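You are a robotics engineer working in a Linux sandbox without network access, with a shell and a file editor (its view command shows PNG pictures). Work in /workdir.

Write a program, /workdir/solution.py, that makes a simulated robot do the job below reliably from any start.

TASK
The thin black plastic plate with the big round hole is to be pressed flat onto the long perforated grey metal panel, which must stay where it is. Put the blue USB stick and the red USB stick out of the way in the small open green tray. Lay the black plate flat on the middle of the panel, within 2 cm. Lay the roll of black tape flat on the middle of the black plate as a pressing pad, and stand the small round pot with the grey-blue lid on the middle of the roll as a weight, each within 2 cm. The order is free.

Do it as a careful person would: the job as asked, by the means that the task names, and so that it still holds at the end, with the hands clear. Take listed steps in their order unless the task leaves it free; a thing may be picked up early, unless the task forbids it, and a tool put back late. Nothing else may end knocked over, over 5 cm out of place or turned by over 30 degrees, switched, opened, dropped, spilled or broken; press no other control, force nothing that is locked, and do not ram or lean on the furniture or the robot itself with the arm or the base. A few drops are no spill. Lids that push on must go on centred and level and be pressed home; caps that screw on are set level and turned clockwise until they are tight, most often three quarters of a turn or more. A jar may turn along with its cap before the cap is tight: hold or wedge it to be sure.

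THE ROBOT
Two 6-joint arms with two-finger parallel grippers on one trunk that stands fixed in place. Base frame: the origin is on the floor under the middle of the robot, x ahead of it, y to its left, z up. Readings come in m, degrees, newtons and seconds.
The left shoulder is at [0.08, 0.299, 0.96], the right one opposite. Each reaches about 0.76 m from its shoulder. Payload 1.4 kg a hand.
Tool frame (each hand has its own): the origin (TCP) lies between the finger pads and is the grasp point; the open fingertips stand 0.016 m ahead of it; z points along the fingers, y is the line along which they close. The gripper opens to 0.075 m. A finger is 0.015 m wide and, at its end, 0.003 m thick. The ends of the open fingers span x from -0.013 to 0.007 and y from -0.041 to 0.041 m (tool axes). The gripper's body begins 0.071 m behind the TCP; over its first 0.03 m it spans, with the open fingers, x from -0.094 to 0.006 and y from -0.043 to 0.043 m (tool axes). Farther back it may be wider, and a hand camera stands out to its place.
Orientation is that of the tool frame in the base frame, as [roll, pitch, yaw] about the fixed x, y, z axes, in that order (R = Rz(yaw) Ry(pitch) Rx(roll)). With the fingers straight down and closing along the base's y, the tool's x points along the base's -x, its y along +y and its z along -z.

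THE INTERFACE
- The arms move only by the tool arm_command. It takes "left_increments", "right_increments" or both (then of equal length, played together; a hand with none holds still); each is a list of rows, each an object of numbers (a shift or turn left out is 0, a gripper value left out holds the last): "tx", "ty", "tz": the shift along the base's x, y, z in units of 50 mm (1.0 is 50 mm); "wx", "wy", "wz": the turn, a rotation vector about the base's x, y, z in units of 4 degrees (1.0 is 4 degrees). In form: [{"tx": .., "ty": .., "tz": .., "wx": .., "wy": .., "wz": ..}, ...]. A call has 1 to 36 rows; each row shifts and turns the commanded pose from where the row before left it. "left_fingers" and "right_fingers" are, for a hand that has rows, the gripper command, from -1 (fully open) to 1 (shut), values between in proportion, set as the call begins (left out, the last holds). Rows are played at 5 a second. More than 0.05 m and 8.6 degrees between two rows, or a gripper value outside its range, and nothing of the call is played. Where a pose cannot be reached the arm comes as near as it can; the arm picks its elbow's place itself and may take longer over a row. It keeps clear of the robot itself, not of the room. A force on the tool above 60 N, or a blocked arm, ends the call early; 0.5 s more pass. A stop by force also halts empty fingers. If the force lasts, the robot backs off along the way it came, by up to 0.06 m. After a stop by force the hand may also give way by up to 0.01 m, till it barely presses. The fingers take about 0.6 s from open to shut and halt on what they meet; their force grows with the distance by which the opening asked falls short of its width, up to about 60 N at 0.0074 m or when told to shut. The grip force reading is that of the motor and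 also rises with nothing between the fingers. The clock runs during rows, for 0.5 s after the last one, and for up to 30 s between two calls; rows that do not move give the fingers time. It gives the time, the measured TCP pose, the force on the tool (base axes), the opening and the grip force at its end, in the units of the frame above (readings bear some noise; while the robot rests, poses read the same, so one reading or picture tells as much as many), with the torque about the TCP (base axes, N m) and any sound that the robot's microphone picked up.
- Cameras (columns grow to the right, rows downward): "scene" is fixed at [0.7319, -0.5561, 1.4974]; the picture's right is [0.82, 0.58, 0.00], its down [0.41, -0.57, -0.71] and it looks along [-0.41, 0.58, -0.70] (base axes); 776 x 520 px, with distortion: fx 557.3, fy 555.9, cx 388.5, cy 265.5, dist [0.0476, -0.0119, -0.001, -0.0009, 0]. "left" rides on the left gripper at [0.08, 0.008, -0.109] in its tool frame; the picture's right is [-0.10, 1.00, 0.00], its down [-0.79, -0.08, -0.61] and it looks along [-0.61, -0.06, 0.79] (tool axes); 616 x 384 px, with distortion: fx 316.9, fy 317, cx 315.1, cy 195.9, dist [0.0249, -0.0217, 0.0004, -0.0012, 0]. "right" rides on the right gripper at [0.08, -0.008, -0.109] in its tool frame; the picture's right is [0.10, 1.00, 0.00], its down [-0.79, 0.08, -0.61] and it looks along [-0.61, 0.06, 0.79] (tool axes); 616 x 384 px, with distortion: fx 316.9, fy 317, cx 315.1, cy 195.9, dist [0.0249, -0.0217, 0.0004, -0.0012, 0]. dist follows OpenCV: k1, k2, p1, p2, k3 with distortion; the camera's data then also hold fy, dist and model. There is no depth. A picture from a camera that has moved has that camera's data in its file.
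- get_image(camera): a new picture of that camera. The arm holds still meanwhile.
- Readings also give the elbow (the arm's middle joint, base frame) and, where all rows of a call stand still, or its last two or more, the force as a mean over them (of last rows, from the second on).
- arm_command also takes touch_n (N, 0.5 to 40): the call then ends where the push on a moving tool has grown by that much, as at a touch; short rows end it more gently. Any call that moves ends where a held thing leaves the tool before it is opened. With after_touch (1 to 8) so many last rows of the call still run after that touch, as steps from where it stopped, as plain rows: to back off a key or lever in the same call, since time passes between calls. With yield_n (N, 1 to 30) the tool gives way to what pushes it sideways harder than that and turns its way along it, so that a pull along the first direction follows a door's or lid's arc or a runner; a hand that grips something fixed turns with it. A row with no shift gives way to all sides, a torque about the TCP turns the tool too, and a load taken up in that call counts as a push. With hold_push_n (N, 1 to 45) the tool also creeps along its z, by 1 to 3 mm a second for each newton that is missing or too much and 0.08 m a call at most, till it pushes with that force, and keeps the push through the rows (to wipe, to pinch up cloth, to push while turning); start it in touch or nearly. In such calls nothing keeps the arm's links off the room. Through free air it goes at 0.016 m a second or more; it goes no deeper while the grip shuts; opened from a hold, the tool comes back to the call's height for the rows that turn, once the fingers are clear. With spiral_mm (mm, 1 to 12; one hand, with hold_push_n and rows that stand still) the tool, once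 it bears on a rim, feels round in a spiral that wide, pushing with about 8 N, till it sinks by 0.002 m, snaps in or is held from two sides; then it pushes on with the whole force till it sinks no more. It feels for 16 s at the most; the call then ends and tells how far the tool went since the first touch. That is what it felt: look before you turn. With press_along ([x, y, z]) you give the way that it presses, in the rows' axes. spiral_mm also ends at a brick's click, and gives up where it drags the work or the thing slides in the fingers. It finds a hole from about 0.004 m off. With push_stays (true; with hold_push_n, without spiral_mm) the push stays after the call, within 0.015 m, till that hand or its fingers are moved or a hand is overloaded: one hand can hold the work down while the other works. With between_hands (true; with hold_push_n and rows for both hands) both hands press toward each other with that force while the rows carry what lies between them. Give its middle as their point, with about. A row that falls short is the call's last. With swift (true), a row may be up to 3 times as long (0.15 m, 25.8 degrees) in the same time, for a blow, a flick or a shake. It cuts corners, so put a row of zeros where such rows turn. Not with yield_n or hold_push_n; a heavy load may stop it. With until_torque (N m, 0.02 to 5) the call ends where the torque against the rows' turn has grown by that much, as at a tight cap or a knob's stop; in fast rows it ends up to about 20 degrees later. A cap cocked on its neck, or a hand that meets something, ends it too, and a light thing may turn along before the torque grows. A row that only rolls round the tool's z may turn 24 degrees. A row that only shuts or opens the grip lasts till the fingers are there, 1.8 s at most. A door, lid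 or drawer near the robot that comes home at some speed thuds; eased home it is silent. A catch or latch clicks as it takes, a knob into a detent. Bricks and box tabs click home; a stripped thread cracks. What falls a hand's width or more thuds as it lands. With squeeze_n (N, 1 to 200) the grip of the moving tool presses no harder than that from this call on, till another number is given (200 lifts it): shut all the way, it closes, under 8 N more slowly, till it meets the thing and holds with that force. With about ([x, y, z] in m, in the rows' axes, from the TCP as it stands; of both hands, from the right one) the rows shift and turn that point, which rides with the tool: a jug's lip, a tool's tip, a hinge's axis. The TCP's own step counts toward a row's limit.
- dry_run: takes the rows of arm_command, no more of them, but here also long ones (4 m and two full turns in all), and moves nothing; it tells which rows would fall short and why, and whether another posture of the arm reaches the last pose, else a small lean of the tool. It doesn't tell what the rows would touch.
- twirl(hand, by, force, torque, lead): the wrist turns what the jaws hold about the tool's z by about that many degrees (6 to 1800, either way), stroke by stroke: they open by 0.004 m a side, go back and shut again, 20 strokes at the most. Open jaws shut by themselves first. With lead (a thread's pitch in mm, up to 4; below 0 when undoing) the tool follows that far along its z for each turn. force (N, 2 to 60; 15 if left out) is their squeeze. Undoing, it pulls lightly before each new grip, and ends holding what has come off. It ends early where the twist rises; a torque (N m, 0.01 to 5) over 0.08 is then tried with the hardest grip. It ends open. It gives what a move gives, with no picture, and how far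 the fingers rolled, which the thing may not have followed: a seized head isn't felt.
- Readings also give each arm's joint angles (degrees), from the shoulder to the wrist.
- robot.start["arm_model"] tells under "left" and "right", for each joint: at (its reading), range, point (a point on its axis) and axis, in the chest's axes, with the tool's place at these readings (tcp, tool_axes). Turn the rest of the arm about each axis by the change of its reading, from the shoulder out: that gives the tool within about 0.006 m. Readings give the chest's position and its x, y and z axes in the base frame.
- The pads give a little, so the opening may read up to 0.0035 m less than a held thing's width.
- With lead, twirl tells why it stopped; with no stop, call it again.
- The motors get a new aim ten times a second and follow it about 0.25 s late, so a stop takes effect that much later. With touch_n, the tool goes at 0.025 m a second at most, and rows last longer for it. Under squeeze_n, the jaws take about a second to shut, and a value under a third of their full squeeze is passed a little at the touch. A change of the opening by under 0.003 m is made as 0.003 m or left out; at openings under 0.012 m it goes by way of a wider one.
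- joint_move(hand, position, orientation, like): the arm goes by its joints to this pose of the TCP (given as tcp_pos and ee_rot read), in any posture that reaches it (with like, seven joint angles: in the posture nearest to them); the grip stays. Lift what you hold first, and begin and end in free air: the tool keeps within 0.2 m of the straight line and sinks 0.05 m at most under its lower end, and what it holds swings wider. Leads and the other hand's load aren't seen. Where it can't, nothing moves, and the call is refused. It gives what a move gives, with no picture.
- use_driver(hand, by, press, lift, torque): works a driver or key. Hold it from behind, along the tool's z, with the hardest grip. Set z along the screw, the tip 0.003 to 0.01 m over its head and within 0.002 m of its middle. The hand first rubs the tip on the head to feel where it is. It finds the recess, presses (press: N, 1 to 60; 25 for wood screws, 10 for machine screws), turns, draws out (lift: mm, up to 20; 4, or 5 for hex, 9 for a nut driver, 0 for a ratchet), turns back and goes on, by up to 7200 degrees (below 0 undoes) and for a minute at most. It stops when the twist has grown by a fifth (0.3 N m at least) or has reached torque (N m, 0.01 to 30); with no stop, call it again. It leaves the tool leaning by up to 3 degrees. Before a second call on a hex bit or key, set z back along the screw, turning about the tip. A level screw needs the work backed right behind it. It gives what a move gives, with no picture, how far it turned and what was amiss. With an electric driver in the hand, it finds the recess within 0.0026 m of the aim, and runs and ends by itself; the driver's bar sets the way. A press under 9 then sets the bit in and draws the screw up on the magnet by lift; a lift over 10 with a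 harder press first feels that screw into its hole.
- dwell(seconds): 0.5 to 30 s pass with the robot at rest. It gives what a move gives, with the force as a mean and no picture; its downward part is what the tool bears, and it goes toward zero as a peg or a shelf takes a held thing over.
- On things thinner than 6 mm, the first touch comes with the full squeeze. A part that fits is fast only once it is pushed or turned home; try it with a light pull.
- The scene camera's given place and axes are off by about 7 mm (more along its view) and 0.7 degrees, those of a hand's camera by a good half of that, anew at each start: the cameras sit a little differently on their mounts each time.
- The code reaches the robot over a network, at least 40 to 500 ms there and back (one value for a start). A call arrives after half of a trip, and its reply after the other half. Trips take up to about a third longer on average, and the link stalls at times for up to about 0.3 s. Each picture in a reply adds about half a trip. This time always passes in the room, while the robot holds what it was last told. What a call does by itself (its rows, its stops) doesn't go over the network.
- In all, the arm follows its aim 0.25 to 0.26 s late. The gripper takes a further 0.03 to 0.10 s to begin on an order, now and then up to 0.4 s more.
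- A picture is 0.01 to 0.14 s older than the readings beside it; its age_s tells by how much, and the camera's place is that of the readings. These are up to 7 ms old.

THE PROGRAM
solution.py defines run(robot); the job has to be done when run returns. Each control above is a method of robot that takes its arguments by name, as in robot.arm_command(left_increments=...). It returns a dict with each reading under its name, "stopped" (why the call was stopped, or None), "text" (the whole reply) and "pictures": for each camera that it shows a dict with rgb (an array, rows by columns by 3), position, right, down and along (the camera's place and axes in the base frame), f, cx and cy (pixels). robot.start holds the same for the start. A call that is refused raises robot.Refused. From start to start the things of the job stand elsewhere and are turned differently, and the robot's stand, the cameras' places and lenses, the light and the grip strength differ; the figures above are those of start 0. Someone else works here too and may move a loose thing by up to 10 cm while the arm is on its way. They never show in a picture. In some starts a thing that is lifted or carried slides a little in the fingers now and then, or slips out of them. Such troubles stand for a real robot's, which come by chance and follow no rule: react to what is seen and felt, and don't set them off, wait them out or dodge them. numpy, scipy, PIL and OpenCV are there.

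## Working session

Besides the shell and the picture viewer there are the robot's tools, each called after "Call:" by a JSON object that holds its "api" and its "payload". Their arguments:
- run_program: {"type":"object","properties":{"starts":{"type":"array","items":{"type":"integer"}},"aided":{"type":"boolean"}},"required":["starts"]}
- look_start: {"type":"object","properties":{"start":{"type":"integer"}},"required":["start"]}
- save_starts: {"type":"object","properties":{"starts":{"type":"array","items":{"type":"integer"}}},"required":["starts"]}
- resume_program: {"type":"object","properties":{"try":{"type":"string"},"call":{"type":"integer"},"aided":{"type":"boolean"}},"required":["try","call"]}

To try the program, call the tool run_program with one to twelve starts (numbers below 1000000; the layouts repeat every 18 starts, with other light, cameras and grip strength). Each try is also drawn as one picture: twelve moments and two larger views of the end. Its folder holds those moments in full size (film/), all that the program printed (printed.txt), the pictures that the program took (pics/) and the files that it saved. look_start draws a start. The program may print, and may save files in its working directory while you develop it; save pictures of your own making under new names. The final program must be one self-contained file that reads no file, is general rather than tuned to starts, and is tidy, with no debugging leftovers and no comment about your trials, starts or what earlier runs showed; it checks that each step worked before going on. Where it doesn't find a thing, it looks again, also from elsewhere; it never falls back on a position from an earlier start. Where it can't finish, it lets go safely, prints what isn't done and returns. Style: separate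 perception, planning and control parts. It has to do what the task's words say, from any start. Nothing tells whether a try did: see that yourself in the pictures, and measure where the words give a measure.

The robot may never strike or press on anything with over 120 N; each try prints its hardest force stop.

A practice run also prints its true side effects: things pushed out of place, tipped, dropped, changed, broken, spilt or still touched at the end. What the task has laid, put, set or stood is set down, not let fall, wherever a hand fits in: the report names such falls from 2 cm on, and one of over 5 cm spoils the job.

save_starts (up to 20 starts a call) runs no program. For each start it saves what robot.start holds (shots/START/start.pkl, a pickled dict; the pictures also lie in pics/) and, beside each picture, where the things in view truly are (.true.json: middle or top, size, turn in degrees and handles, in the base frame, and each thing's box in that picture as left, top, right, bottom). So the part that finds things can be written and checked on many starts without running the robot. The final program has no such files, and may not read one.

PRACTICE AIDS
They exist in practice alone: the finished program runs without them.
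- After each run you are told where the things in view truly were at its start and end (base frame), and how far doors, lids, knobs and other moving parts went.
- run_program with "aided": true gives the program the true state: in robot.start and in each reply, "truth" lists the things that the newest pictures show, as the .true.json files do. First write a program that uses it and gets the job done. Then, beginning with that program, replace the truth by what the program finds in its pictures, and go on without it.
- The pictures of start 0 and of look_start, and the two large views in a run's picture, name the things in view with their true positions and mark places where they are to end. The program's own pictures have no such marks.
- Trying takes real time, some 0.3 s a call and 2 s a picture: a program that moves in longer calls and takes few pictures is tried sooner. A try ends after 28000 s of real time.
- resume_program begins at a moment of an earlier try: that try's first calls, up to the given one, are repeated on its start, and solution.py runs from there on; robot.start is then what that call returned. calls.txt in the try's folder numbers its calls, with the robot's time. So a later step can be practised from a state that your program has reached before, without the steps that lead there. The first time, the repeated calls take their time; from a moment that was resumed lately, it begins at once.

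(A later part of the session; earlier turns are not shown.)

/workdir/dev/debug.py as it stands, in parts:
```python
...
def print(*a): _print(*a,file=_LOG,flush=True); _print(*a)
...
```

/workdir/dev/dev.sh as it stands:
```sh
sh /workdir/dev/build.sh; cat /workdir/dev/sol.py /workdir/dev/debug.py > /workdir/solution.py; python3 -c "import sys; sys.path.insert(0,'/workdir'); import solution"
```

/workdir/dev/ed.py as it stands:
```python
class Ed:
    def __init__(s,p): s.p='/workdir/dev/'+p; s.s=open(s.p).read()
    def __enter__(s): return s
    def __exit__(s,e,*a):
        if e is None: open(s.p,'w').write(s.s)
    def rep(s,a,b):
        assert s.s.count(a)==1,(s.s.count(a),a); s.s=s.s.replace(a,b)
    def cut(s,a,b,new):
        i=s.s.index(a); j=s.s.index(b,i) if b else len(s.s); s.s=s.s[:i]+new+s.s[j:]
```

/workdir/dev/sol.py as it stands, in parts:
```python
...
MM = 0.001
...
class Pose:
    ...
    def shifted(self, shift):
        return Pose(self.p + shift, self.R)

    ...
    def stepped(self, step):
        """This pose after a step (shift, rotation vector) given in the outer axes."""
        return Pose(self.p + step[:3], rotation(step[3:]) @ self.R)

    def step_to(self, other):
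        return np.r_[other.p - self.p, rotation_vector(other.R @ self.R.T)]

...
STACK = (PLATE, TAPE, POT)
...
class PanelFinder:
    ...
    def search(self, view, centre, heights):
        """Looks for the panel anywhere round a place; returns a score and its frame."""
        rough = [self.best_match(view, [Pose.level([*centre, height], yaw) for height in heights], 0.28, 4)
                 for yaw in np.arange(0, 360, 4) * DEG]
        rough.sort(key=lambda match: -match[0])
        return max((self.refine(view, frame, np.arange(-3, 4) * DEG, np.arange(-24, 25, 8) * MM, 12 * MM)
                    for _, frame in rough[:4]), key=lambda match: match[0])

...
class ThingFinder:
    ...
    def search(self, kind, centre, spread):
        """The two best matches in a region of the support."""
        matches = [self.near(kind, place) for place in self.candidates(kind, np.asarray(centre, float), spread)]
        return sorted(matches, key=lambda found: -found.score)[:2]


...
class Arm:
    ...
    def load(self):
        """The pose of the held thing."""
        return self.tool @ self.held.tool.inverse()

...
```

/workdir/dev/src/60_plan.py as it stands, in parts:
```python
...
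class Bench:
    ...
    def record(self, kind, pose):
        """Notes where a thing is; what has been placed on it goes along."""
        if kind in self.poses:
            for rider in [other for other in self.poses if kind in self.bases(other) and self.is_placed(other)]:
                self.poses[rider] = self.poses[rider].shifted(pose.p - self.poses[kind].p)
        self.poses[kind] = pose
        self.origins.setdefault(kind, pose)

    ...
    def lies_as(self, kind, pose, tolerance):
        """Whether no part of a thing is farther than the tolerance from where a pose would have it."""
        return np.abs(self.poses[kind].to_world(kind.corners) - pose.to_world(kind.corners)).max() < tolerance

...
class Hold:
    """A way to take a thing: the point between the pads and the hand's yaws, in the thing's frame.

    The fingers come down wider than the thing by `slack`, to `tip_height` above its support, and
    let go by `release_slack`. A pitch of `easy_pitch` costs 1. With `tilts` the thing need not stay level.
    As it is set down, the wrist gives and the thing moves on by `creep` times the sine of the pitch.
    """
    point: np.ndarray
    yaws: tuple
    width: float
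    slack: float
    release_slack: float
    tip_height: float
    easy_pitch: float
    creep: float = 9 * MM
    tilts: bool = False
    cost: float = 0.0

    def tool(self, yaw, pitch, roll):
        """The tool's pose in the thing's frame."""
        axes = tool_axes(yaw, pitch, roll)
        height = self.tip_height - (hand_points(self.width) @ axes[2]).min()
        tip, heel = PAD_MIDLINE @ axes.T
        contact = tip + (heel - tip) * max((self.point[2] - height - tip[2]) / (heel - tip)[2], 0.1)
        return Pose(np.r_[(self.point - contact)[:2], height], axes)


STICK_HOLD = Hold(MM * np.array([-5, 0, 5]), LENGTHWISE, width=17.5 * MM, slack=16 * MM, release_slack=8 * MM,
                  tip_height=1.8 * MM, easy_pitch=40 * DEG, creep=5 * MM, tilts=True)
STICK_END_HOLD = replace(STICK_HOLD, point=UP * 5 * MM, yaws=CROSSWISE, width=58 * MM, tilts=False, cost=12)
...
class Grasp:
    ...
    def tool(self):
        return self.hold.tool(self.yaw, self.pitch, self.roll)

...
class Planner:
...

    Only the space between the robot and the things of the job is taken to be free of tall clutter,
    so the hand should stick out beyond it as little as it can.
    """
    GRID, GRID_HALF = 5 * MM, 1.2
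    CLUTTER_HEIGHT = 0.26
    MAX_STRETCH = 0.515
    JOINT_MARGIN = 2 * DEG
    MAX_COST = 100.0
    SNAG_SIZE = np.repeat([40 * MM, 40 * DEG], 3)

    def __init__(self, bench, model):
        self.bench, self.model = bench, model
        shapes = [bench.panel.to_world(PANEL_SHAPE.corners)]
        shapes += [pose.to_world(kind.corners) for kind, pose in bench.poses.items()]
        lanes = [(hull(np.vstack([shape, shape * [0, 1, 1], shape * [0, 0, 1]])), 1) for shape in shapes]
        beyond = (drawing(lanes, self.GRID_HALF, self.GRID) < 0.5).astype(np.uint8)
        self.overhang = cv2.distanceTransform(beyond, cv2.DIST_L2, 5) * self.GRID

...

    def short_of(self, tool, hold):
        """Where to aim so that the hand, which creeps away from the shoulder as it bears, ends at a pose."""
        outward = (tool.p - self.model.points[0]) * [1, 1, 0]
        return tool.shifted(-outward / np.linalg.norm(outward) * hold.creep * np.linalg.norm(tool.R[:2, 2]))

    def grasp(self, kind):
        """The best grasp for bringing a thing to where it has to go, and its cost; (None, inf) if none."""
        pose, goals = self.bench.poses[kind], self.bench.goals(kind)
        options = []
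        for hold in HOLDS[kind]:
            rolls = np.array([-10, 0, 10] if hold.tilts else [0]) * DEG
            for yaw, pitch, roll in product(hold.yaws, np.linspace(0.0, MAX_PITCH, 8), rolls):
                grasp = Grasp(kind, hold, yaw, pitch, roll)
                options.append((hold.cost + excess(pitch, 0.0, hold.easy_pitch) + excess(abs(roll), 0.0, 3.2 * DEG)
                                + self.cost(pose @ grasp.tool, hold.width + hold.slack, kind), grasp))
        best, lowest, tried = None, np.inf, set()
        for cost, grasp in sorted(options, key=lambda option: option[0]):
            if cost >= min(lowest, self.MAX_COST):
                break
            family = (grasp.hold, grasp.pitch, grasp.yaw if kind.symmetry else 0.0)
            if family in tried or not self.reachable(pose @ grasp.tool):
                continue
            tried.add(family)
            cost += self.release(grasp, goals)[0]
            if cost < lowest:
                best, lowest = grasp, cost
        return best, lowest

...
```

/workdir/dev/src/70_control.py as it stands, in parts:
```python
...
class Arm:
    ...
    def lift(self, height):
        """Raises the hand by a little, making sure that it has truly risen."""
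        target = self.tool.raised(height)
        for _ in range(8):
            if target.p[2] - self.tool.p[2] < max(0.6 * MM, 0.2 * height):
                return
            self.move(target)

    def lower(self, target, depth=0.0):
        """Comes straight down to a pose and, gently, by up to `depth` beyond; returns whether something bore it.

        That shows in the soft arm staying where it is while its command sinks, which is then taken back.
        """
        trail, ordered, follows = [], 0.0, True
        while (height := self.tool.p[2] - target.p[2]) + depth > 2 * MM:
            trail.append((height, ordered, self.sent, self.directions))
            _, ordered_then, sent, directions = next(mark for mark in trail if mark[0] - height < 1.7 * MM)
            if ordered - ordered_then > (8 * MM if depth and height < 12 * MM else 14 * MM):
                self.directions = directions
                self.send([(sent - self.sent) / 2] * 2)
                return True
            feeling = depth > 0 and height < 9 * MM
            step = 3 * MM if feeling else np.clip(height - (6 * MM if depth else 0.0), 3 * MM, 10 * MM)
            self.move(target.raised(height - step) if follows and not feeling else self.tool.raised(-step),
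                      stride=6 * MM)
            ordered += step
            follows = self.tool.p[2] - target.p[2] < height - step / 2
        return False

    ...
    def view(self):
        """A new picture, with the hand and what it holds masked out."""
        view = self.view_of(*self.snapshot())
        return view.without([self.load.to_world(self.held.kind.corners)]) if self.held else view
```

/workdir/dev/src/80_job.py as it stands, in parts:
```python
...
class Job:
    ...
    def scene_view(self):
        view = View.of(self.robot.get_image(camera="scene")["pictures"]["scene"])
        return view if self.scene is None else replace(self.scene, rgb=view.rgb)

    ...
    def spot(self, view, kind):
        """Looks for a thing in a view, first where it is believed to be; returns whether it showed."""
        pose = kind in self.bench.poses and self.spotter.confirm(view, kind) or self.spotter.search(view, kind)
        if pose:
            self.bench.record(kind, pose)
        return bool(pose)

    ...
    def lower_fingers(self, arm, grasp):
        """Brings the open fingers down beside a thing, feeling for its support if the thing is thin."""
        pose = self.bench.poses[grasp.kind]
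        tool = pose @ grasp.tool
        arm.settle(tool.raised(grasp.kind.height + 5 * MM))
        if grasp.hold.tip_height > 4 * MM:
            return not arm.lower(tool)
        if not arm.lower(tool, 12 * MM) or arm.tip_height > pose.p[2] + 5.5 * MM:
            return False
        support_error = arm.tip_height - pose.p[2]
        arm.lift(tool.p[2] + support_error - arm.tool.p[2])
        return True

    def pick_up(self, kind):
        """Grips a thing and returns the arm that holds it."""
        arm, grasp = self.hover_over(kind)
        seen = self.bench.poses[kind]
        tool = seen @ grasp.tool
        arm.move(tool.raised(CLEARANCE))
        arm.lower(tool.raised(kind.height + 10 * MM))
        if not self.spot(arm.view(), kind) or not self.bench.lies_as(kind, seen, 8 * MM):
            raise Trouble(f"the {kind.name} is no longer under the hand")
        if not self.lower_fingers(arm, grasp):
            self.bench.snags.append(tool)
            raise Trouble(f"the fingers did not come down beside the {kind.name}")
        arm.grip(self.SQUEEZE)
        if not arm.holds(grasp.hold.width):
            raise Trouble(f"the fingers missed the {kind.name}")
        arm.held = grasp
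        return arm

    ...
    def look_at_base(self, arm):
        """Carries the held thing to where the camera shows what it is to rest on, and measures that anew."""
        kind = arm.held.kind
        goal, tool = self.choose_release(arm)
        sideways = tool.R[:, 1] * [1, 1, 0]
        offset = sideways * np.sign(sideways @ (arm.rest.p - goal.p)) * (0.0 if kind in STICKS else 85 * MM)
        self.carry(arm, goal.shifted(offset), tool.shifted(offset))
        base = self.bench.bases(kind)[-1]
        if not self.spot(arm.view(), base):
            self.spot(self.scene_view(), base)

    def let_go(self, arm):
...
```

```bash
cd /workdir; cut -c1-150 runs/014_start28/log.txt | sed -n '/GRASP tape/,$p'; head -3 runs/014_start28/log.txt; cat > /tmp/s.py <<'EOF'
import re,glob,numpy as np
np.set_printoptions(precision=1,suppress=True,linewidth=200)
R=[]
for f in sorted(glob.glob('/workdir/runs/01[34]_*/log.txt')):
    L=open(f).read().split('\n')
    def err(l): return np.array([float(x) for x in re.search(r'err \[([^\]]*)\]',l).group(1).split()])
    i=[k for k,l in enumerate(L) if l.startswith('The black plate is in')][0]
    j=[k for k,l in enumerate(L) if l.startswith('The tape roll is')][0]
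    a=[l for l in L[:i] if 'confirm black plate' in l][-1]
    b=[l for l in L[i:j] if 'confirm black plate' in l][0]
    c=[l for l in L[i:j] if 'confirm tape' in l][-1]
    d=[l for l in L[j:] if 'confirm tape' in l][0]
    k=[k for k,l in enumerate(L) if l.startswith('The pot is')][0]
    e=[l for l in L[j:k] if 'confirm pot' in l][-1]
    R.append(np.r_[err(a)-err(c),err(b)-err(c),err(c)-err(e),err(d)-err(e)]); print(f[14:26],R[-1],b[b.index('col'):b.index('err')])
R=np.array(R); print(R.mean(0),R.std(0))
EOF
python3 /tmp/s.py
```

```text
[154   271s] GRASP tape roll right yaw 350 pitch 35 roll 0 w 62 (401.1,-155.8,726.0 0)
[157   279s]     confirm tape roll (396.3,-155.4,726.0 0) col 0.98 edge 1.06 vis 1.00 err [-3.8 -1. ] yaw 0 tilt 0
[162   285s]     confirm tape roll (398.9,-156.2,726.0 0) col 0.98 edge 1.07 vis 1.00 err [-1.2 -1.7] yaw 0 tilt 0
[167   292s]   grip 61.3 19.2 tip z 3.8
[167   292s]   release (441.2,74.9,732.0 29) pitch 35 roll 0 gap 0
[170   298s]     confirm black plate (441.9,75.9,728.0 99) col 0.61 edge 1.10 vis 0.68 err [-0.3  0.8] yaw 0 tilt 0
[170   298s]   release (441.9,75.9,732.0 29) pitch 35 roll 0 gap 0
[178   308s]   touch True miss [4.2 5.2 1.7] [0.1, -0.2, 0.9]
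[178   308s]   let go, opening 61.3
[181   313s]     confirm black plate (447.2,78.7,728.0 99) col 0.84 edge 1.23 vis 0.71 err [1.2 0.4] yaw 0 tilt 0
[181   313s]     confirm tape roll (448.0,78.1,732.0 0) col 0.95 edge 0.99 vis 1.00 err [ 2.  -0.2] yaw 0 tilt 0
The tape roll is in its place.
[181   313s] GRASP pot right yaw 350 pitch 35 roll 0 w 45 (499.3,-293.4,726.0 0)
[184   319s]     confirm pot (488.8,-290.6,726.0 0) col 0.86 edge 0.87 vis 1.00 err [-8.  -3.4] yaw 0 tilt 0
[184   319s] GRASP pot right yaw 0 pitch 35 roll 0 w 45 (488.8,-290.6,726.0 0)
[186   320s]     confirm pot (491.1,-290.6,726.0 0) col 0.87 edge 0.90 vis 1.00 err [-5.7 -3.4] yaw 0 tilt 0
[190   326s]     confirm pot (491.8,-290.0,726.0 0) col 0.88 edge 0.92 vis 1.00 err [-5.  -2.8] yaw 0 tilt 0
[196   335s]   grip 46.2 18.4 tip z 5.3
[196   335s]   release (448.0,78.1,751.0 20) pitch 35 roll 0 gap 0
[199   342s]     confirm tape roll (446.6,78.5,732.0 0) col 0.98 edge 0.93 vis 1.00 err [0.6 0.2] yaw 0 tilt 0
[199   342s]   release (446.6,78.5,751.0 20) pitch 35 roll 0 gap 0
[208   354s]   touch True miss [5.4 5.9 1. ] [-1.5, -1.5, 1.2]
[208   354s]   let go, opening 46.2
[211   359s]     confirm pot (452.1,81.6,751.0 0) col 0.94 edge 1.00 vis 1.00 err [-0.8 -0.9] yaw 0 tilt 0
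The pot is in its place.
[211   359s] REVIEW
[214   367s]     panel score 0.34 (444.9,83.4,728.0 97)
[214   367s]     confirm black plate (447.1,80.8,728.0 99) col 0.82 edge 1.24 vis 0.70 err [-1.8 -1.5] yaw 0 tilt 0
[214   367s]     confirm pot (451.8,80.6,751.0 0) col 0.84 edge 0.92 vis 0.90 err [-1.  -1.9] yaw 0 tilt 0
[216   371s]     confirm green tray (493.6,389.0,726.0 -3) col 0.69 edge 1.02 vis 0.88 err [-1.7  3.8] yaw 0 tilt 0
[216   371s]     confirm red USB stick (477.3,390.8,730.0 -133) col 0.89 edge 0.96 vis 1.00 err [-0.9  3.2] yaw 0 tilt 0
[216   371s]     confirm blue USB stick (506.4,381.3,730.0 -153) col 0.72 edge 1.05 vis 1.00 err [-0.2  3.7] yaw 0 tilt 0
The job is done.
[217   375s] RESULT black plate [ 3. -3.  3.] mark 7 | tape roll [ 0. -1. 12.] | pot [ 4.  1. 22.] | sticks [11.7 -7.  -6. ] [-17.2   1.5  -6. ] panel
[217   375s] cpu 23s
[  0     0s]     no sighting
[  0     0s] panel (439.0,78.0,728.0 98)
[  0     0s] true panel (455.0,77.0,725.0 96)
013_start10/ [-2.6 -1.6 -2.6  1.7  0.9  0.9 -1.6  2.2] col 0.58 edge 1.08 vis 0.69 
013_start11/ [-2.5 -1.4 -3.   2.9  2.  -0.1 -1.6  1.6] col 0.60 edge 1.13 vis 0.71 
013_start14/ [-3.5 -2.3 -4.2  0.6  1.7  0.1 -3.3 -0.3] col 0.56 edge 1.05 vis 0.70 
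013_start15/ [-3.3 -1.7 -3.   1.5  0.4  0.9 -2.9  0.3] col 0.51 edge 1.03 vis 0.64 
013_start8/l [-6.   0.8 -1.8  2.6  3.1 -0.5  0.1  2.8] col 0.61 edge 1.07 vis 0.87 
013_start9/l [ 1.1 -4.1 -1.   0.1 -1.1  1.  -2.8  0.6] col 0.55 edge 1.08 vis 0.67 
014_start16/ [-0.4 -3.6 -2.6  1.  -0.2  0.5 -2.7 -0.2] col 0.50 edge 1.10 vis 0.72 
014_start17/ [-0.9 -2.5 -3.9 -1.2  0.3 -0.3 -3.  -1.7] col 0.63 edge 1.12 vis 0.84 
014_start19/ [-2.2 -1.1 -3.1  1.2 -0.7  0.2 -0.8  0.3] col 0.61 edge 1.05 vis 0.78 
014_start20/ [-5.  -2.1 -2.2  3.1  0.5  0.  -1.5  0.8] col 0.62 edge 1.07 vis 0.71 
014_start21/ [-1.8 -1.3 -2.3  8.7 -0.8  0.7 -0.4  3.5] col 0.56 edge 1.05 vis 0.84 
014_start22/ [-3.4 -3.2 -2.9  2.9  1.1  1.2 -4.5  1.4] col 0.50 edge 1.07 vis 0.67 
014_start23/ [-1.1 -0.3  0.1  5.   0.5  0.7  0.2  1.9] col 0.65 edge 1.05 vis 0.74 
014_start24/ [-2.6 -2.6 -2.8  0.3  1.   3.1 -2.1  3.5] col 0.52 edge 1.11 vis 0.82 
014_start25/ [-2.5 -1.3 -2.9  7.6  2.6 -1.1  0.8  3.7] col 0.50 edge 1.05 vis 0.92 
014_start26/ [-2.4 -0.5 -2.2  3.9  1.9 -1.2 -0.1  1.8] col 0.66 edge 1.10 vis 0.86 
014_start27/ [-1.1 -2.6 -0.5  1.4 -1.   0.5 -1.3  1.9] col 0.60 edge 1.13 vis 0.70 
014_start28/ [-2.9 -0.1 -2.3  1.   2.8  0.7  1.4  1.1] col 0.61 edge 1.10 vis 0.68 
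[-2.4 -1.8 -2.4  2.5  0.8  0.4 -1.5  1.4] [1.6 1.2 1.  2.5 1.3 0.9 1.5 1.4]
```

```bash
cd /workdir; cat > /tmp/s.py <<'EOF'
import re,glob,pickle,numpy as np
np.set_printoptions(precision=1,suppress=True,linewidth=200)
R={}
for f in sorted(glob.glob('/workdir/runs/01[34]_*/log.txt')):
    L=open(f).read().split('\n'); C={c[0]:c for c in pickle.load(open(f.replace('log.txt','ctl.pkl'),'rb'))}
    for k,l in enumerate(L):
        if 'GRASP' in l: kind=l.split('GRASP ')[1].split()[0]
        if 'touch True' in l and 'let go' in L[k+1]:
            n=int(l[1:4]); miss=np.array([float(x) for x in re.search(r'miss \[([^\]]*)\]',l).group(1).split()])
            tgt=C[n][4]*1000-miss; m=n-1; seq=[]
            while m in C and C[m][4][2]*1000-tgt[2]<9: seq.insert(0,C[m][4]*1000-tgt); m-=1
            seq=np.array(seq)
            i=next((i for i in range(2,len(seq)) if seq[i-2,2]-seq[i,2]<1.7 and seq[i,2]<5),len(seq)-1)
            R.setdefault(kind,[]).append(np.r_[seq[i,:2],seq[-1,:2],seq[max(-4,-len(seq)),:2],seq[i,2]-seq[-1,2]])
for k,v in R.items(): v=np.array(v); print(k,v.mean(0),v.std(0),np.sort(v[:,-1])[-5:])
EOF
python3 /tmp/s.py
```

```text
red [ 0.7  0.4  1.7  0.5 -1.   0.   0.1] [1.6 1.  2.  0.9 1.2 1.  0.2] [0.2 0.2 0.2 0.4 0.7]
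blue [2.7 0.4 4.  0.7 0.8 0.1 0.3] [2.4 1.  2.5 1.1 2.4 0.9 0.2] [0.3 0.4 0.7 0.8 0.8]
black [ 2.8 -1.2  3.4 -1.5  1.9 -0.8  0.2] [2.  0.9 2.5 1.2 1.9 1.  0.2] [0.3 0.3 0.3 0.4 0.7]
tape [2.4 2.9 3.7 4.1 0.1 0.8 0.1] [1.3 1.4 1.6 1.7 1.3 1.1 0.4] [0.3 0.3 0.4 0.5 0.7]
pot [2.7 2.7 4.3 4.  0.4 0.7 0.4] [1.5 1.3 1.7 1.7 1.  0.9 1.3] [0.4 0.4 0.6 0.6 5.9]
```

```bash
cd /workdir/dev; cat > /tmp/e.py <<'EOF'
from ed import Ed
with Ed('src/60_plan.py') as e:
    e.rep("""    As it is set down, the wrist gives and the thing moves on by `creep` times the sine of the pitch.
""","")
    e.rep("    creep: float = 9 * MM\n","")
    e.rep(" creep=5 * MM,","")
    e.cut("    def short_of(self, tool, hold):","    def grasp(self, kind):",'''    def short_of(self, tool):
        """Where to aim so that pitched fingers, which creep outward as the wrist takes up a push, end at a pose."""
        outward = (tool.p - self.model.points[0]) * [1, 1, 0]
        return tool.shifted(-outward / np.linalg.norm(outward) * self.CREEP * np.linalg.norm(tool.R[:2, 2]))

''')
    e.rep("    MAX_COST = 100.0\n","    MAX_COST = 100.0\n    CREEP = 6.5 * MM\n")
with Ed('src/70_control.py') as e:
    e.rep("""            if ordered - ordered_then > (8 * MM if depth and height < 12 * MM else 14 * MM):
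""","""            patience = 5 * MM if self.held and height < 5 * MM else 8 * MM if depth and height < 12 * MM else 14 * MM
            if ordered - ordered_then > patience:
""")
with Ed('src/80_job.py') as e:
    e.cut("        if not arm.lower(tool, 12 * MM) or","    def pick_up(self",'''        for _ in range(2):
            if not arm.lower(tool, 12 * MM) or arm.tip_height > pose.p[2] + 5.5 * MM:
                return False
            support = arm.tip_height
            arm.lift(grasp.hold.tip_height)
            if arm.tip_height - support < grasp.hold.tip_height + 2.5 * MM:
                break
        return True

''')
    e.rep("""        if not self.spot(arm.view(), base):
            self.spot(self.scene_view(), base)
""","""        before = self.bench.poses[base]
        if not self.spot(arm.view(), base):
            self.spot(self.scene_view(), base)
        if base in STACK and self.bench.lies_as(base, before, 15 * MM):
            self.bench.record(base, before.stepped(before.step_to(self.bench.poses[base]) / 2))
""")
EOF
python3 - <<'EOF'
import sys; sys.path.insert(0,'/workdir/dev'); exec(open('/tmp/e.py').read())
EOF
sh dev.sh
```

```text
(no output)
```

Call:
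{"api": "run_program", "payload": {"starts": [29,30,31,32,33,34,35,36,37,38,39,40], "aided": true}}

```text
start 29: the program crashed; ended at 113 s after 47 calls; force stops 0; side effects: stick is still touched; picture: runs/015_start29/film.png
truly, at the start (base frame, m): usb stick middle [0.497, 0.231, 0.732], turned 94.0 degrees; green sorting tray top [0.529, 0.42, 0.727], turned -173.0 degrees; usb stick middle [0.404, 0.265, 0.732], turned 94.0 degrees; black fan cover middle [0.321, 0.402, 0.728], turned 94.0 degrees; keyboard backing plate middle [0.438, 0.117, 0.727], turned 94.0 degrees; insulating tape middle [0.478, -0.127, 0.735], turned -133.0 degrees; thermal paste pot middle [0.47, -0.252, 0.739], turned 94.0 degrees; broken white clip middle [0.441, -0.008, 0.729], turned 104.0 degrees; green sorting tray middle [0.529, 0.42, 0.741], turned -173.0 degrees; paste spreader middle [0.374, 0.554, 0.729], turned 169.0 degrees; paste pot lid middle [0.47, -0.252, 0.752], turned 94.0 degrees; black brush middle [0.367, 0.663, 0.733], turned 176.0 degrees; alcohol spray trigger middle [0.544, 0.686, 0.906], turned to -0.0 degrees (shut 0.0, open 20.0)
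truly, at the end (base frame, m): usb stick middle [0.497, 0.231, 0.732], turned 94.0 degrees; green sorting tray top [0.529, 0.42, 0.727], turned -173.0 degrees; usb stick middle [0.405, 0.265, 0.733], turned 94.0 degrees; black fan cover middle [0.321, 0.402, 0.728], turned 94.0 degrees; keyboard backing plate middle [0.438, 0.117, 0.727], turned 94.0 degrees; insulating tape middle [0.478, -0.127, 0.735], turned -133.0 degrees; thermal paste pot middle [0.47, -0.252, 0.739], turned 94.0 degrees; green sorting tray middle [0.529, 0.42, 0.741], turned -173.0 degrees; top middle drawer unit drawer middle [0.542, 0.199, 0.509], slid to 0.0 (shut 0.0, open 0.455); paste pot lid middle [0.47, -0.252, 0.752], turned 94.0 degrees; laptop lid middle [0.769, 0.214, 0.745], turned to -0.0 degrees (shut 0.0, open 125.0); black laptop middle [0.769, 0.214, 0.733], turned 91.0 degrees; black brush middle [0.367, 0.663, 0.733], turned 176.0 degrees; white connector middle [0.685, -0.224, 0.924], turned 169.0 degrees; middle middle drawer unit drawer middle [0.538, 0.199, 0.354], slid to 0.0 (shut 0.0, open 0.455); power jack lead middle [0.733, -0.292, 0.922]
truly, parts that move: alcohol spray trigger turns from 0 (shut) to 20 (open) degrees: -0 at the start, -0 to -0 on the way, -0 at the end; laptop lid turns from 0 (shut) to 125 (open) degrees: -0 at the start, -0 to -0 on the way, -0 at the end; top middle drawer unit drawer slides from 0 (shut) to 455 (open) mm: 0 at the start, 0 to 0 on the way, 0 at the end; middle middle drawer unit drawer slides from 0 (shut) to 455 (open) mm: 0 at the start, 0 to 0 on the way, 0 at the end
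Traceback (most recent call last):
  File "solution.py", line 1781, in run
    try: _run(_Proxy(robot))
         ~~~~^^^^^^^^^^^^^^^
  File "solution.py", line 1690, in run
    job.run()
    ~~~~~~~^^
  File "solution.py", line 1376, in run
    self.work_on(pending[0])
    ~~~~~~~~~~~~^^^^^^^^^^^^
  File "solution.py", line 1640, in work_on
    miss = self.put_down(arm)
  File "solution.py", line 1620, in put_down
    self.look_at_base(arm)
    ~~~~~~~~~~~~~~~~~^^^^^
  File "solution.py", line 1595, in look_at_base
    goal, tool = self.choose_release(arm)
                 ~~~~~~~~~~~~~~~~~~~^^^^^
  File "solution.py", line 1726, in g
    r=f(self,*a,**k)
  File "solution.py", line 1590, in choose_release
    return goal, planner.short_of(tool, arm.held.hold)
                 ~~~~~~~~~~~~~~~~^^^^^^^^^^^^^^^^^^^^^
TypeError: Planner.short_of() takes 2 positional arguments but 3 were given

start 30: the program crashed; ended at 129 s after 51 calls; force stops 0; side effects: stick is still touched; picture: runs/015_start30/film.png
truly, at the start (base frame, m): usb stick middle [0.532, 0.122, 0.728], turned 84.0 degrees; green sorting tray top [0.664, 0.326, 0.723], turned -157.0 degrees; usb stick middle [0.445, 0.171, 0.728], turned 84.0 degrees; black fan cover middle [0.53, 0.276, 0.724], turned 84.0 degrees; keyboard backing plate middle [0.452, 0.019, 0.723], turned 84.0 degrees; insulating tape middle [0.373, -0.211, 0.731], turned -78.0 degrees; thermal paste pot middle [0.419, -0.349, 0.735], turned 84.0 degrees; broken white clip middle [0.433, -0.103, 0.725], turned 94.0 degrees; paste pot lid middle [0.419, -0.349, 0.748], turned 84.0 degrees; white connector middle [0.619, -0.348, 0.92], turned 140.0 degrees; paste spreader middle [0.467, 0.461, 0.725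], turned 159.0 degrees
truly, at the end (base frame, m): usb stick middle [0.532, 0.122, 0.728], turned 84.0 degrees; green sorting tray top [0.664, 0.326, 0.723], turned -157.0 degrees; usb stick middle [0.449, 0.172, 0.728], turned 83.0 degrees; black fan cover middle [0.53, 0.276, 0.724], turned 84.0 degrees; keyboard backing plate middle [0.452, 0.019, 0.723], turned 84.0 degrees; insulating tape middle [0.373, -0.211, 0.731], turned -78.0 degrees; thermal paste pot middle [0.419, -0.349, 0.735], turned 84.0 degrees; green sorting tray middle [0.664, 0.326, 0.737], turned -157.0 degrees; top middle drawer unit drawer middle [0.569, 0.083, 0.505], slid to 0.0 (shut 0.0, open 0.455); paste pot lid middle [0.419, -0.349, 0.748], turned 84.0 degrees; paste spreader middle [0.467, 0.461, 0.725], turned 159.0 degrees; white connector middle [0.619, -0.348, 0.92], turned 140.0 degrees; laptop lid middle [0.796, 0.057, 0.74], turned to -0.0 degrees (shut 0.0, open 125.0); black laptop middle [0.796, 0.057, 0.729], turned 81.0 degrees; power jack lead middle [0.652, -0.432, 0.918]; black brush middle [0.48, 0.57, 0.729], turned 166.0 degrees
truly, parts that move: laptop lid turns from 0 (shut) to 125 (open) degrees: -0 at the start, -0 to -0 on the way, -0 at the end; top middle drawer unit drawer slides from 0 (shut) to 455 (open) mm: 0 at the start, 0 to 0 on the way, 0 at the end; alcohol spray trigger turns from 0 (shut) to 20 (open) degrees: -0 at the start, -0 to -0 on the way, -0 at the end
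Traceback (most recent call last):
  File "solution.py", line 1781, in run
    try: _run(_Proxy(robot))
         ~~~~^^^^^^^^^^^^^^^
  File "solution.py", line 1690, in run
    job.run()
    ~~~~~~~^^
  File "solution.py", line 1376, in run
    self.work_on(pending[0])
    ~~~~~~~~~~~~^^^^^^^^^^^^
  File "solution.py", line 1640, in work_on
    miss = self.put_down(arm)
  File "solution.py", line 1620, in put_down
    self.look_at_base(arm)
    ~~~~~~~~~~~~~~~~~^^^^^
  File "solution.py", line 1595, in look_at_base
    goal, tool = self.choose_release(arm)
                 ~~~~~~~~~~~~~~~~~~~^^^^^
  File "solution.py", line 1726, in g
    r=f(self,*a,**k)
  File "solution.py", line 1590, in choose_release
    return goal, planner.short_of(tool, arm.held.hold)
                 ~~~~~~~~~~~~~~~~^^^^^^^^^^^^^^^^^^^^^
TypeError: Planner.short_of() takes 2 positional arguments but 3 were given

start 31: the program crashed; ended at 122 s after 50 calls; force stops 0; side effects: stick is still touched; picture: runs/015_start31/film.png
truly, at the start (base frame, m): usb stick middle [0.55, 0.107, 0.718], turned 87.0 degrees; green sorting tray top [0.604, 0.388, 0.713], turned -142.0 degrees; usb stick middle [0.461, 0.152, 0.718], turned 87.0 degrees; black fan cover middle [0.454, 0.274, 0.713], turned 87.0 degrees; keyboard backing plate middle [0.477, 0.0, 0.712], turned 87.0 degrees; insulating tape middle [0.427, -0.24, 0.721], turned 97.0 degrees; thermal paste pot middle [0.463, -0.369, 0.724], turned 87.0 degrees; broken white clip middle [0.464, -0.123, 0.715], turned 97.0 degrees; paste spreader middle [0.467, 0.442, 0.714], turned 162.0 degrees; paste pot lid middle [0.463, -0.369, 0.738], turned 87.0 degrees; green sorting tray middle [0.604, 0.388, 0.726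], turned -142.0 degrees; black brush middle [0.474, 0.552, 0.718], turned 169.0 degrees; alcohol spray trigger middle [0.652, 0.552, 0.892], turned to -0.0 degrees (shut 0.0, open 20.0); white connector middle [0.667, -0.37, 0.91], turned -177.0 degrees
truly, at the end (base frame, m): usb stick middle [0.55, 0.107, 0.718], turned 87.0 degrees; green sorting tray top [0.604, 0.388, 0.713], turned -142.0 degrees; usb stick middle [0.46, 0.152, 0.718], turned 87.0 degrees; black fan cover middle [0.454, 0.274, 0.713], turned 87.0 degrees; keyboard backing plate middle [0.477, 0.0, 0.712], turned 87.0 degrees; insulating tape middle [0.427, -0.24, 0.721], turned 97.0 degrees; thermal paste pot middle [0.463, -0.369, 0.724], turned 87.0 degrees; broken white clip middle [0.464, -0.123, 0.715], turned 97.0 degrees; green sorting tray middle [0.604, 0.388, 0.726], turned -142.0 degrees; top middle drawer unit drawer middle [0.59, 0.07, 0.494], slid to 0.0 (shut 0.0, open 0.455); paste spreader middle [0.467, 0.442, 0.714], turned 162.0 degrees; paste pot lid middle [0.463, -0.369, 0.738], turned 87.0 degrees; laptop lid middle [0.817, 0.056, 0.73], turned to -0.0 degrees (shut 0.0, open 125.0); black laptop middle [0.817, 0.056, 0.718], turned 84.0 degrees; white connector middle [0.667, -0.37, 0.91], turned -177.0 degrees; black brush middle [0.474, 0.552, 0.718], turned 169.0 degrees
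truly, parts that move: alcohol spray trigger turns from 0 (shut) to 20 (open) degrees: -0 at the start, -0 to -0 on the way, -0 at the end; top middle drawer unit drawer slides from 0 (shut) to 455 (open) mm: 0 at the start, 0 to 0 on the way, 0 at the end; laptop lid turns from 0 (shut) to 125 (open) degrees: -0 at the start, -0 to -0 on the way, -0 at the end
Traceback (most recent call last):
  File "solution.py", line 1781, in run
    try: _run(_Proxy(robot))
         ~~~~^^^^^^^^^^^^^^^
  File "solution.py", line 1690, in run
    job.run()
    ~~~~~~~^^
  File "solution.py", line 1376, in run
    self.work_on(pending[0])
    ~~~~~~~~~~~~^^^^^^^^^^^^
  File "solution.py", line 1640, in work_on
    miss = self.put_down(arm)
  File "solution.py", line 1620, in put_down
    self.look_at_base(arm)
    ~~~~~~~~~~~~~~~~~^^^^^
  File "solution.py", line 1595, in look_at_base
    goal, tool = self.choose_release(arm)
                 ~~~~~~~~~~~~~~~~~~~^^^^^
  File "solution.py", line 1726, in g
    r=f(self,*a,**k)
  File "solution.py", line 1590, in choose_release
    return goal, planner.short_of(tool, arm.held.hold)
                 ~~~~~~~~~~~~~~~~^^^^^^^^^^^^^^^^^^^^^
TypeError: Planner.short_of() takes 2 positional arguments but 3 were given

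start 32: the program crashed; ended at 111 s after 49 calls; force stops 0; side effects: stick is still touched; picture: runs/015_start32/film.png
truly, at the start (base frame, m): usb stick middle [0.509, 0.22, 0.729], turned 92.0 degrees; green sorting tray top [0.582, 0.376, 0.724], turned 8.0 degrees; usb stick middle [0.416, 0.256, 0.73], turned 92.0 degrees; black fan cover middle [0.341, 0.41, 0.725], turned 92.0 degrees; keyboard backing plate middle [0.446, 0.107, 0.724], turned 92.0 degrees; insulating tape middle [0.51, -0.159, 0.733], turned 37.0 degrees; thermal paste pot middle [0.467, -0.262, 0.736], turned 92.0 degrees; broken white clip middle [0.445, -0.017, 0.727], turned 103.0 degrees; paste spreader middle [0.394, 0.546, 0.726], turned 167.0 degrees; paste pot lid middle [0.467, -0.262, 0.75], turned 92.0 degrees; green sorting tray middle [0.582, 0.376, 0.738], turned 8.0 degrees; black brush middle [0.391, 0.655, 0.73], turned 174.0 degrees
truly, at the end (base frame, m): usb stick middle [0.509, 0.22, 0.729], turned 92.0 degrees; green sorting tray top [0.582, 0.376, 0.724], turned 8.0 degrees; usb stick middle [0.418, 0.256, 0.73], turned 92.0 degrees; black fan cover middle [0.341, 0.41, 0.725], turned 92.0 degrees; keyboard backing plate middle [0.446, 0.107, 0.724], turned 92.0 degrees; insulating tape middle [0.51, -0.159, 0.733], turned 37.0 degrees; thermal paste pot middle [0.467, -0.262, 0.736], turned 92.0 degrees; green sorting tray middle [0.582, 0.376, 0.738], turned 8.0 degrees; broken white clip middle [0.445, -0.017, 0.727], turned 103.0 degrees; top middle drawer unit drawer middle [0.552, 0.187, 0.506], slid to 0.0 (shut 0.0, open 0.455); paste spreader middle [0.394, 0.546, 0.726], turned 167.0 degrees; paste pot lid middle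 [0.467, -0.262, 0.75], turned 92.0 degrees; laptop lid middle [0.779, 0.194, 0.742], turned to -0.0 degrees (shut 0.0, open 125.0); black laptop middle [0.779, 0.194, 0.73], turned 90.0 degrees; black brush middle [0.391, 0.655, 0.73], turned 174.0 degrees; middle middle drawer unit drawer middle [0.548, 0.186, 0.351], slid to 0.0 (shut 0.0, open 0.455)
truly, parts that move: laptop lid turns from 0 (shut) to 125 (open) degrees: -0 at the start, -0 to -0 on the way, -0 at the end; top middle drawer unit drawer slides from 0 (shut) to 455 (open) mm: 0 at the start, 0 to 0 on the way, 0 at the end; alcohol spray trigger turns from 0 (shut) to 20 (open) degrees: -0 at the start, -0 to -0 on the way, -0 at the end; middle middle drawer unit drawer slides from 0 (shut) to 455 (open) mm: 0 at the start, 0 to 0 on the way, 0 at the end
Traceback (most recent call last):
  File "solution.py", line 1781, in run
    try: _run(_Proxy(robot))
         ~~~~^^^^^^^^^^^^^^^
  File "solution.py", line 1690, in run
    job.run()
    ~~~~~~~^^
  File "solution.py", line 1376, in run
    self.work_on(pending[0])
    ~~~~~~~~~~~~^^^^^^^^^^^^
  File "solution.py", line 1640, in work_on
    miss = self.put_down(arm)
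  File "solution.py", line 1620, in put_down
    self.look_at_base(arm)
    ~~~~~~~~~~~~~~~~~^^^^^
  File "solution.py", line 1595, in look_at_base
    goal, tool = self.choose_release(arm)
                 ~~~~~~~~~~~~~~~~~~~^^^^^
  File "solution.py", line 1726, in g
    r=f(self,*a,**k)
  File "solution.py", line 1590, in choose_release
    return goal, planner.short_of(tool, arm.held.hold)
                 ~~~~~~~~~~~~~~~~^^^^^^^^^^^^^^^^^^^^^
TypeError: Planner.short_of() takes 2 positional arguments but 3 were given

start 33: the program crashed; ended at 111 s after 49 calls; force stops 0; side effects: stick is still touched; picture: runs/015_start33/film.png
truly, at the start (base frame, m): usb stick middle [0.5, 0.143, 0.718], turned 93.0 degrees; green sorting tray top [0.546, 0.359, 0.713], turned 41.0 degrees; usb stick middle [0.407, 0.178, 0.718], turned 93.0 degrees; black fan cover middle [0.352, 0.351, 0.714], turned 93.0 degrees; keyboard backing plate middle [0.438, 0.029, 0.713], turned 93.0 degrees; insulating tape middle [0.534, -0.225, 0.721], turned -65.0 degrees; thermal paste pot middle [0.465, -0.34, 0.725], turned 93.0 degrees; broken white clip middle [0.439, -0.095, 0.715], turned 103.0 degrees; paste spreader middle [0.382, 0.467, 0.715], turned 168.0 degrees; green sorting tray middle [0.546, 0.359, 0.727], turned 41.0 degrees; paste pot lid middle [0.465, -0.34, 0.738], turned 93.0 degrees; black brush middle [0.377, 0.577, 0.719], turned 175.0 degrees
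truly, at the end (base frame, m): usb stick middle [0.504, 0.14, 0.718], turned 93.0 degrees; green sorting tray top [0.546, 0.359, 0.713], turned 41.0 degrees; usb stick middle [0.406, 0.176, 0.718], turned 94.0 degrees; black fan cover middle [0.352, 0.351, 0.714], turned 93.0 degrees; keyboard backing plate middle [0.441, 0.027, 0.713], turned 92.0 degrees; insulating tape middle [0.534, -0.225, 0.721], turned -65.0 degrees; thermal paste pot middle [0.465, -0.34, 0.725], turned 93.0 degrees; green sorting tray middle [0.546, 0.359, 0.727], turned 41.0 degrees; broken white clip middle [0.439, -0.097, 0.715], turned 102.0 degrees; top middle drawer unit drawer middle [0.544, 0.11, 0.495], slid to 0.0 (shut 0.0, open 0.455); paste spreader middle [0.382, 0.467, 0.715], turned 168.0 degrees; paste pot lid middle [0.465, -0.34, 0.738], turned 93.0 degrees; laptop lid middle [0.771, 0.121, 0.73], turned to -0.0 degrees (shut 0.0, open 125.0); black laptop middle [0.771, 0.121, 0.719], turned 90.0 degrees; black brush middle [0.377, 0.577, 0.719], turned 175.0 degrees; middle middle drawer unit drawer middle [0.54, 0.11, 0.34], slid to 0.0 (shut 0.0, open 0.455)
truly, parts that move: laptop lid turns from 0 (shut) to 125 (open) degrees: -0 at the start, -0 to -0 on the way, -0 at the end; top middle drawer unit drawer slides from 0 (shut) to 455 (open) mm: 0 at the start, 0 to 0 on the way, 0 at the end; alcohol spray trigger turns from 0 (shut) to 20 (open) degrees: -0 at the start, -0 to -0 on the way, -0 at the end; middle middle drawer unit drawer slides from 0 (shut) to 455 (open) mm: 0 at the start, 0 to 0 on the way, 0 at the end
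Traceback (most recent call last):
  File "solution.py", line 1781, in run
    try: _run(_Proxy(robot))
         ~~~~^^^^^^^^^^^^^^^
  File "solution.py", line 1690, in run
    job.run()
    ~~~~~~~^^
  File "solution.py", line 1376, in run
    self.work_on(pending[0])
    ~~~~~~~~~~~~^^^^^^^^^^^^
  File "solution.py", line 1640, in work_on
    miss = self.put_down(arm)
  File "solution.py", line 1620, in put_down
    self.look_at_base(arm)
    ~~~~~~~~~~~~~~~~~^^^^^
  File "solution.py", line 1595, in look_at_base
    goal, tool = self.choose_release(arm)
                 ~~~~~~~~~~~~~~~~~~~^^^^^
  File "solution.py", line 1726, in g
    r=f(self,*a,**k)
  File "solution.py", line 1590, in choose_release
    return goal, planner.short_of(tool, arm.held.hold)
                 ~~~~~~~~~~~~~~~~^^^^^^^^^^^^^^^^^^^^^
TypeError: Planner.short_of() takes 2 positional arguments but 3 were given

start 34: the program crashed; ended at 123 s after 54 calls; force stops 0; side effects: stick is still touched; picture: runs/015_start34/film.png
truly, at the start (base frame, m): usb stick middle [0.504, 0.168, 0.734], turned 96.0 degrees; green sorting tray top [0.559, 0.343, 0.729], turned -78.0 degrees; usb stick middle [0.41, 0.199, 0.734], turned 95.0 degrees; black fan cover middle [0.331, 0.316, 0.729], turned 95.0 degrees; keyboard backing plate middle [0.447, 0.052, 0.728], turned 95.0 degrees; insulating tape middle [0.541, -0.224, 0.737], turned -55.0 degrees; thermal paste pot middle [0.489, -0.316, 0.74], turned 95.0 degrees; broken white clip middle [0.453, -0.072, 0.731], turned 106.0 degrees; green sorting tray middle [0.559, 0.343, 0.742], turned -78.0 degrees; paste pot lid middle [0.489, -0.316, 0.754], turned 95.0 degrees; paste spreader middle [0.373, 0.487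, 0.73], turned 170.0 degrees; white connector middle [0.69, -0.281, 0.925], turned 175.0 degrees
truly, at the end (base frame, m): usb stick middle [0.504, 0.168, 0.734], turned 96.0 degrees; green sorting tray top [0.559, 0.343, 0.729], turned -78.0 degrees; usb stick middle [0.407, 0.199, 0.734], turned 95.0 degrees; black fan cover middle [0.331, 0.316, 0.729], turned 95.0 degrees; keyboard backing plate middle [0.447, 0.052, 0.728], turned 95.0 degrees; insulating tape middle [0.541, -0.224, 0.737], turned -55.0 degrees; thermal paste pot middle [0.489, -0.316, 0.74], turned 95.0 degrees; green sorting tray middle [0.559, 0.343, 0.742], turned -78.0 degrees; broken white clip middle [0.453, -0.072, 0.731], turned 106.0 degrees; top middle drawer unit drawer middle [0.549, 0.137, 0.511], slid to 0.0 (shut 0.0, open 0.455); paste spreader middle [0.373, 0.487, 0.73], turned 170.0 degrees; paste pot lid middle [0.489, -0.316, 0.754], turned 95.0 degrees; laptop lid middle [0.776, 0.157, 0.746], turned to -0.0 degrees (shut 0.0, open 125.0); black laptop middle [0.776, 0.157, 0.735], turned 93.0 degrees; white connector middle [0.69, -0.281, 0.925], turned 175.0 degrees; middle middle drawer unit drawer middle [0.545, 0.137, 0.356], slid to 0.0 (shut 0.0, open 0.455)
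truly, parts that move: laptop lid turns from 0 (shut) to 125 (open) degrees: -0 at the start, -0 to -0 on the way, -0 at the end; top middle drawer unit drawer slides from 0 (shut) to 455 (open) mm: 0 at the start, 0 to 0 on the way, 0 at the end; alcohol spray trigger turns from 0 (shut) to 20 (open) degrees: -0 at the start, -0 to -0 on the way, -0 at the end; middle middle drawer unit drawer slides from 0 (shut) to 455 (open) mm: 0 at the start, 0 to 0 on the way, 0 at the end
Traceback (most recent call last):
  File "solution.py", line 1781, in run
    try: _run(_Proxy(robot))
         ~~~~^^^^^^^^^^^^^^^
  File "solution.py", line 1690, in run
    job.run()
    ~~~~~~~^^
  File "solution.py", line 1376, in run
    self.work_on(pending[0])
    ~~~~~~~~~~~~^^^^^^^^^^^^
  File "solution.py", line 1640, in work_on
    miss = self.put_down(arm)
  File "solution.py", line 1620, in put_down
    self.look_at_base(arm)
    ~~~~~~~~~~~~~~~~~^^^^^
  File "solution.py", line 1595, in look_at_base
    goal, tool = self.choose_release(arm)
                 ~~~~~~~~~~~~~~~~~~~^^^^^
  File "solution.py", line 1726, in g
    r=f(self,*a,**k)
  File "solution.py", line 1590, in choose_release
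    return goal, planner.short_of(tool, arm.held.hold)
                 ~~~~~~~~~~~~~~~~^^^^^^^^^^^^^^^^^^^^^
TypeError: Planner.short_of() takes 2 positional arguments but 3 were given

start 35: the program crashed; ended at 141 s after 54 calls; force stops 0; side effects: stick is still touched; picture: runs/015_start35/film.png
truly, at the start (base frame, m): usb stick middle [0.554, 0.207, 0.732], turned 92.0 degrees; green sorting tray top [0.576, 0.43, 0.727], turned -70.0 degrees; usb stick middle [0.462, 0.244, 0.733], turned 92.0 degrees; black fan cover middle [0.391, 0.368, 0.728], turned 92.0 degrees; keyboard backing plate middle [0.49, 0.095, 0.727], turned 92.0 degrees; insulating tape middle [0.589, -0.197, 0.736], turned 120.0 degrees; thermal paste pot middle [0.509, -0.275, 0.739], turned 92.0 degrees; broken white clip middle [0.488, -0.03, 0.73], turned 102.0 degrees; paste spreader middle [0.443, 0.534, 0.729], turned 167.0 degrees; green sorting tray middle [0.576, 0.43, 0.741], turned -70.0 degrees; paste pot lid middle [0.509, -0.275, 0.753], turned 92.0 degrees; black brush middle [0.441, 0.643, 0.733], turned 174.0 degrees
truly, at the end (base frame, m): usb stick middle [0.554, 0.207, 0.732], turned 92.0 degrees; green sorting tray top [0.576, 0.43, 0.727], turned -70.0 degrees; usb stick middle [0.466, 0.244, 0.733], turned 91.0 degrees; black fan cover middle [0.391, 0.368, 0.728], turned 92.0 degrees; keyboard backing plate middle [0.49, 0.094, 0.727], turned 92.0 degrees; insulating tape middle [0.589, -0.197, 0.736], turned 120.0 degrees; thermal paste pot middle [0.509, -0.275, 0.739], turned 92.0 degrees; green sorting tray middle [0.576, 0.43, 0.741], turned -70.0 degrees; broken white clip middle [0.488, -0.03, 0.73], turned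 102.0 degrees; top middle drawer unit drawer middle [0.597, 0.173, 0.509], slid to 0.0 (shut 0.0, open 0.455); paste spreader middle [0.443, 0.534, 0.729], turned 167.0 degrees; paste pot lid middle [0.509, -0.275, 0.753], turned 92.0 degrees; laptop lid middle [0.825, 0.179, 0.745], turned to -0.0 degrees (shut 0.0, open 125.0); black laptop middle [0.825, 0.179, 0.733], turned 89.0 degrees; black brush middle [0.441, 0.643, 0.733], turned 174.0 degrees; middle middle drawer unit drawer middle [0.593, 0.173, 0.354], slid to 0.0 (shut 0.0, open 0.455)
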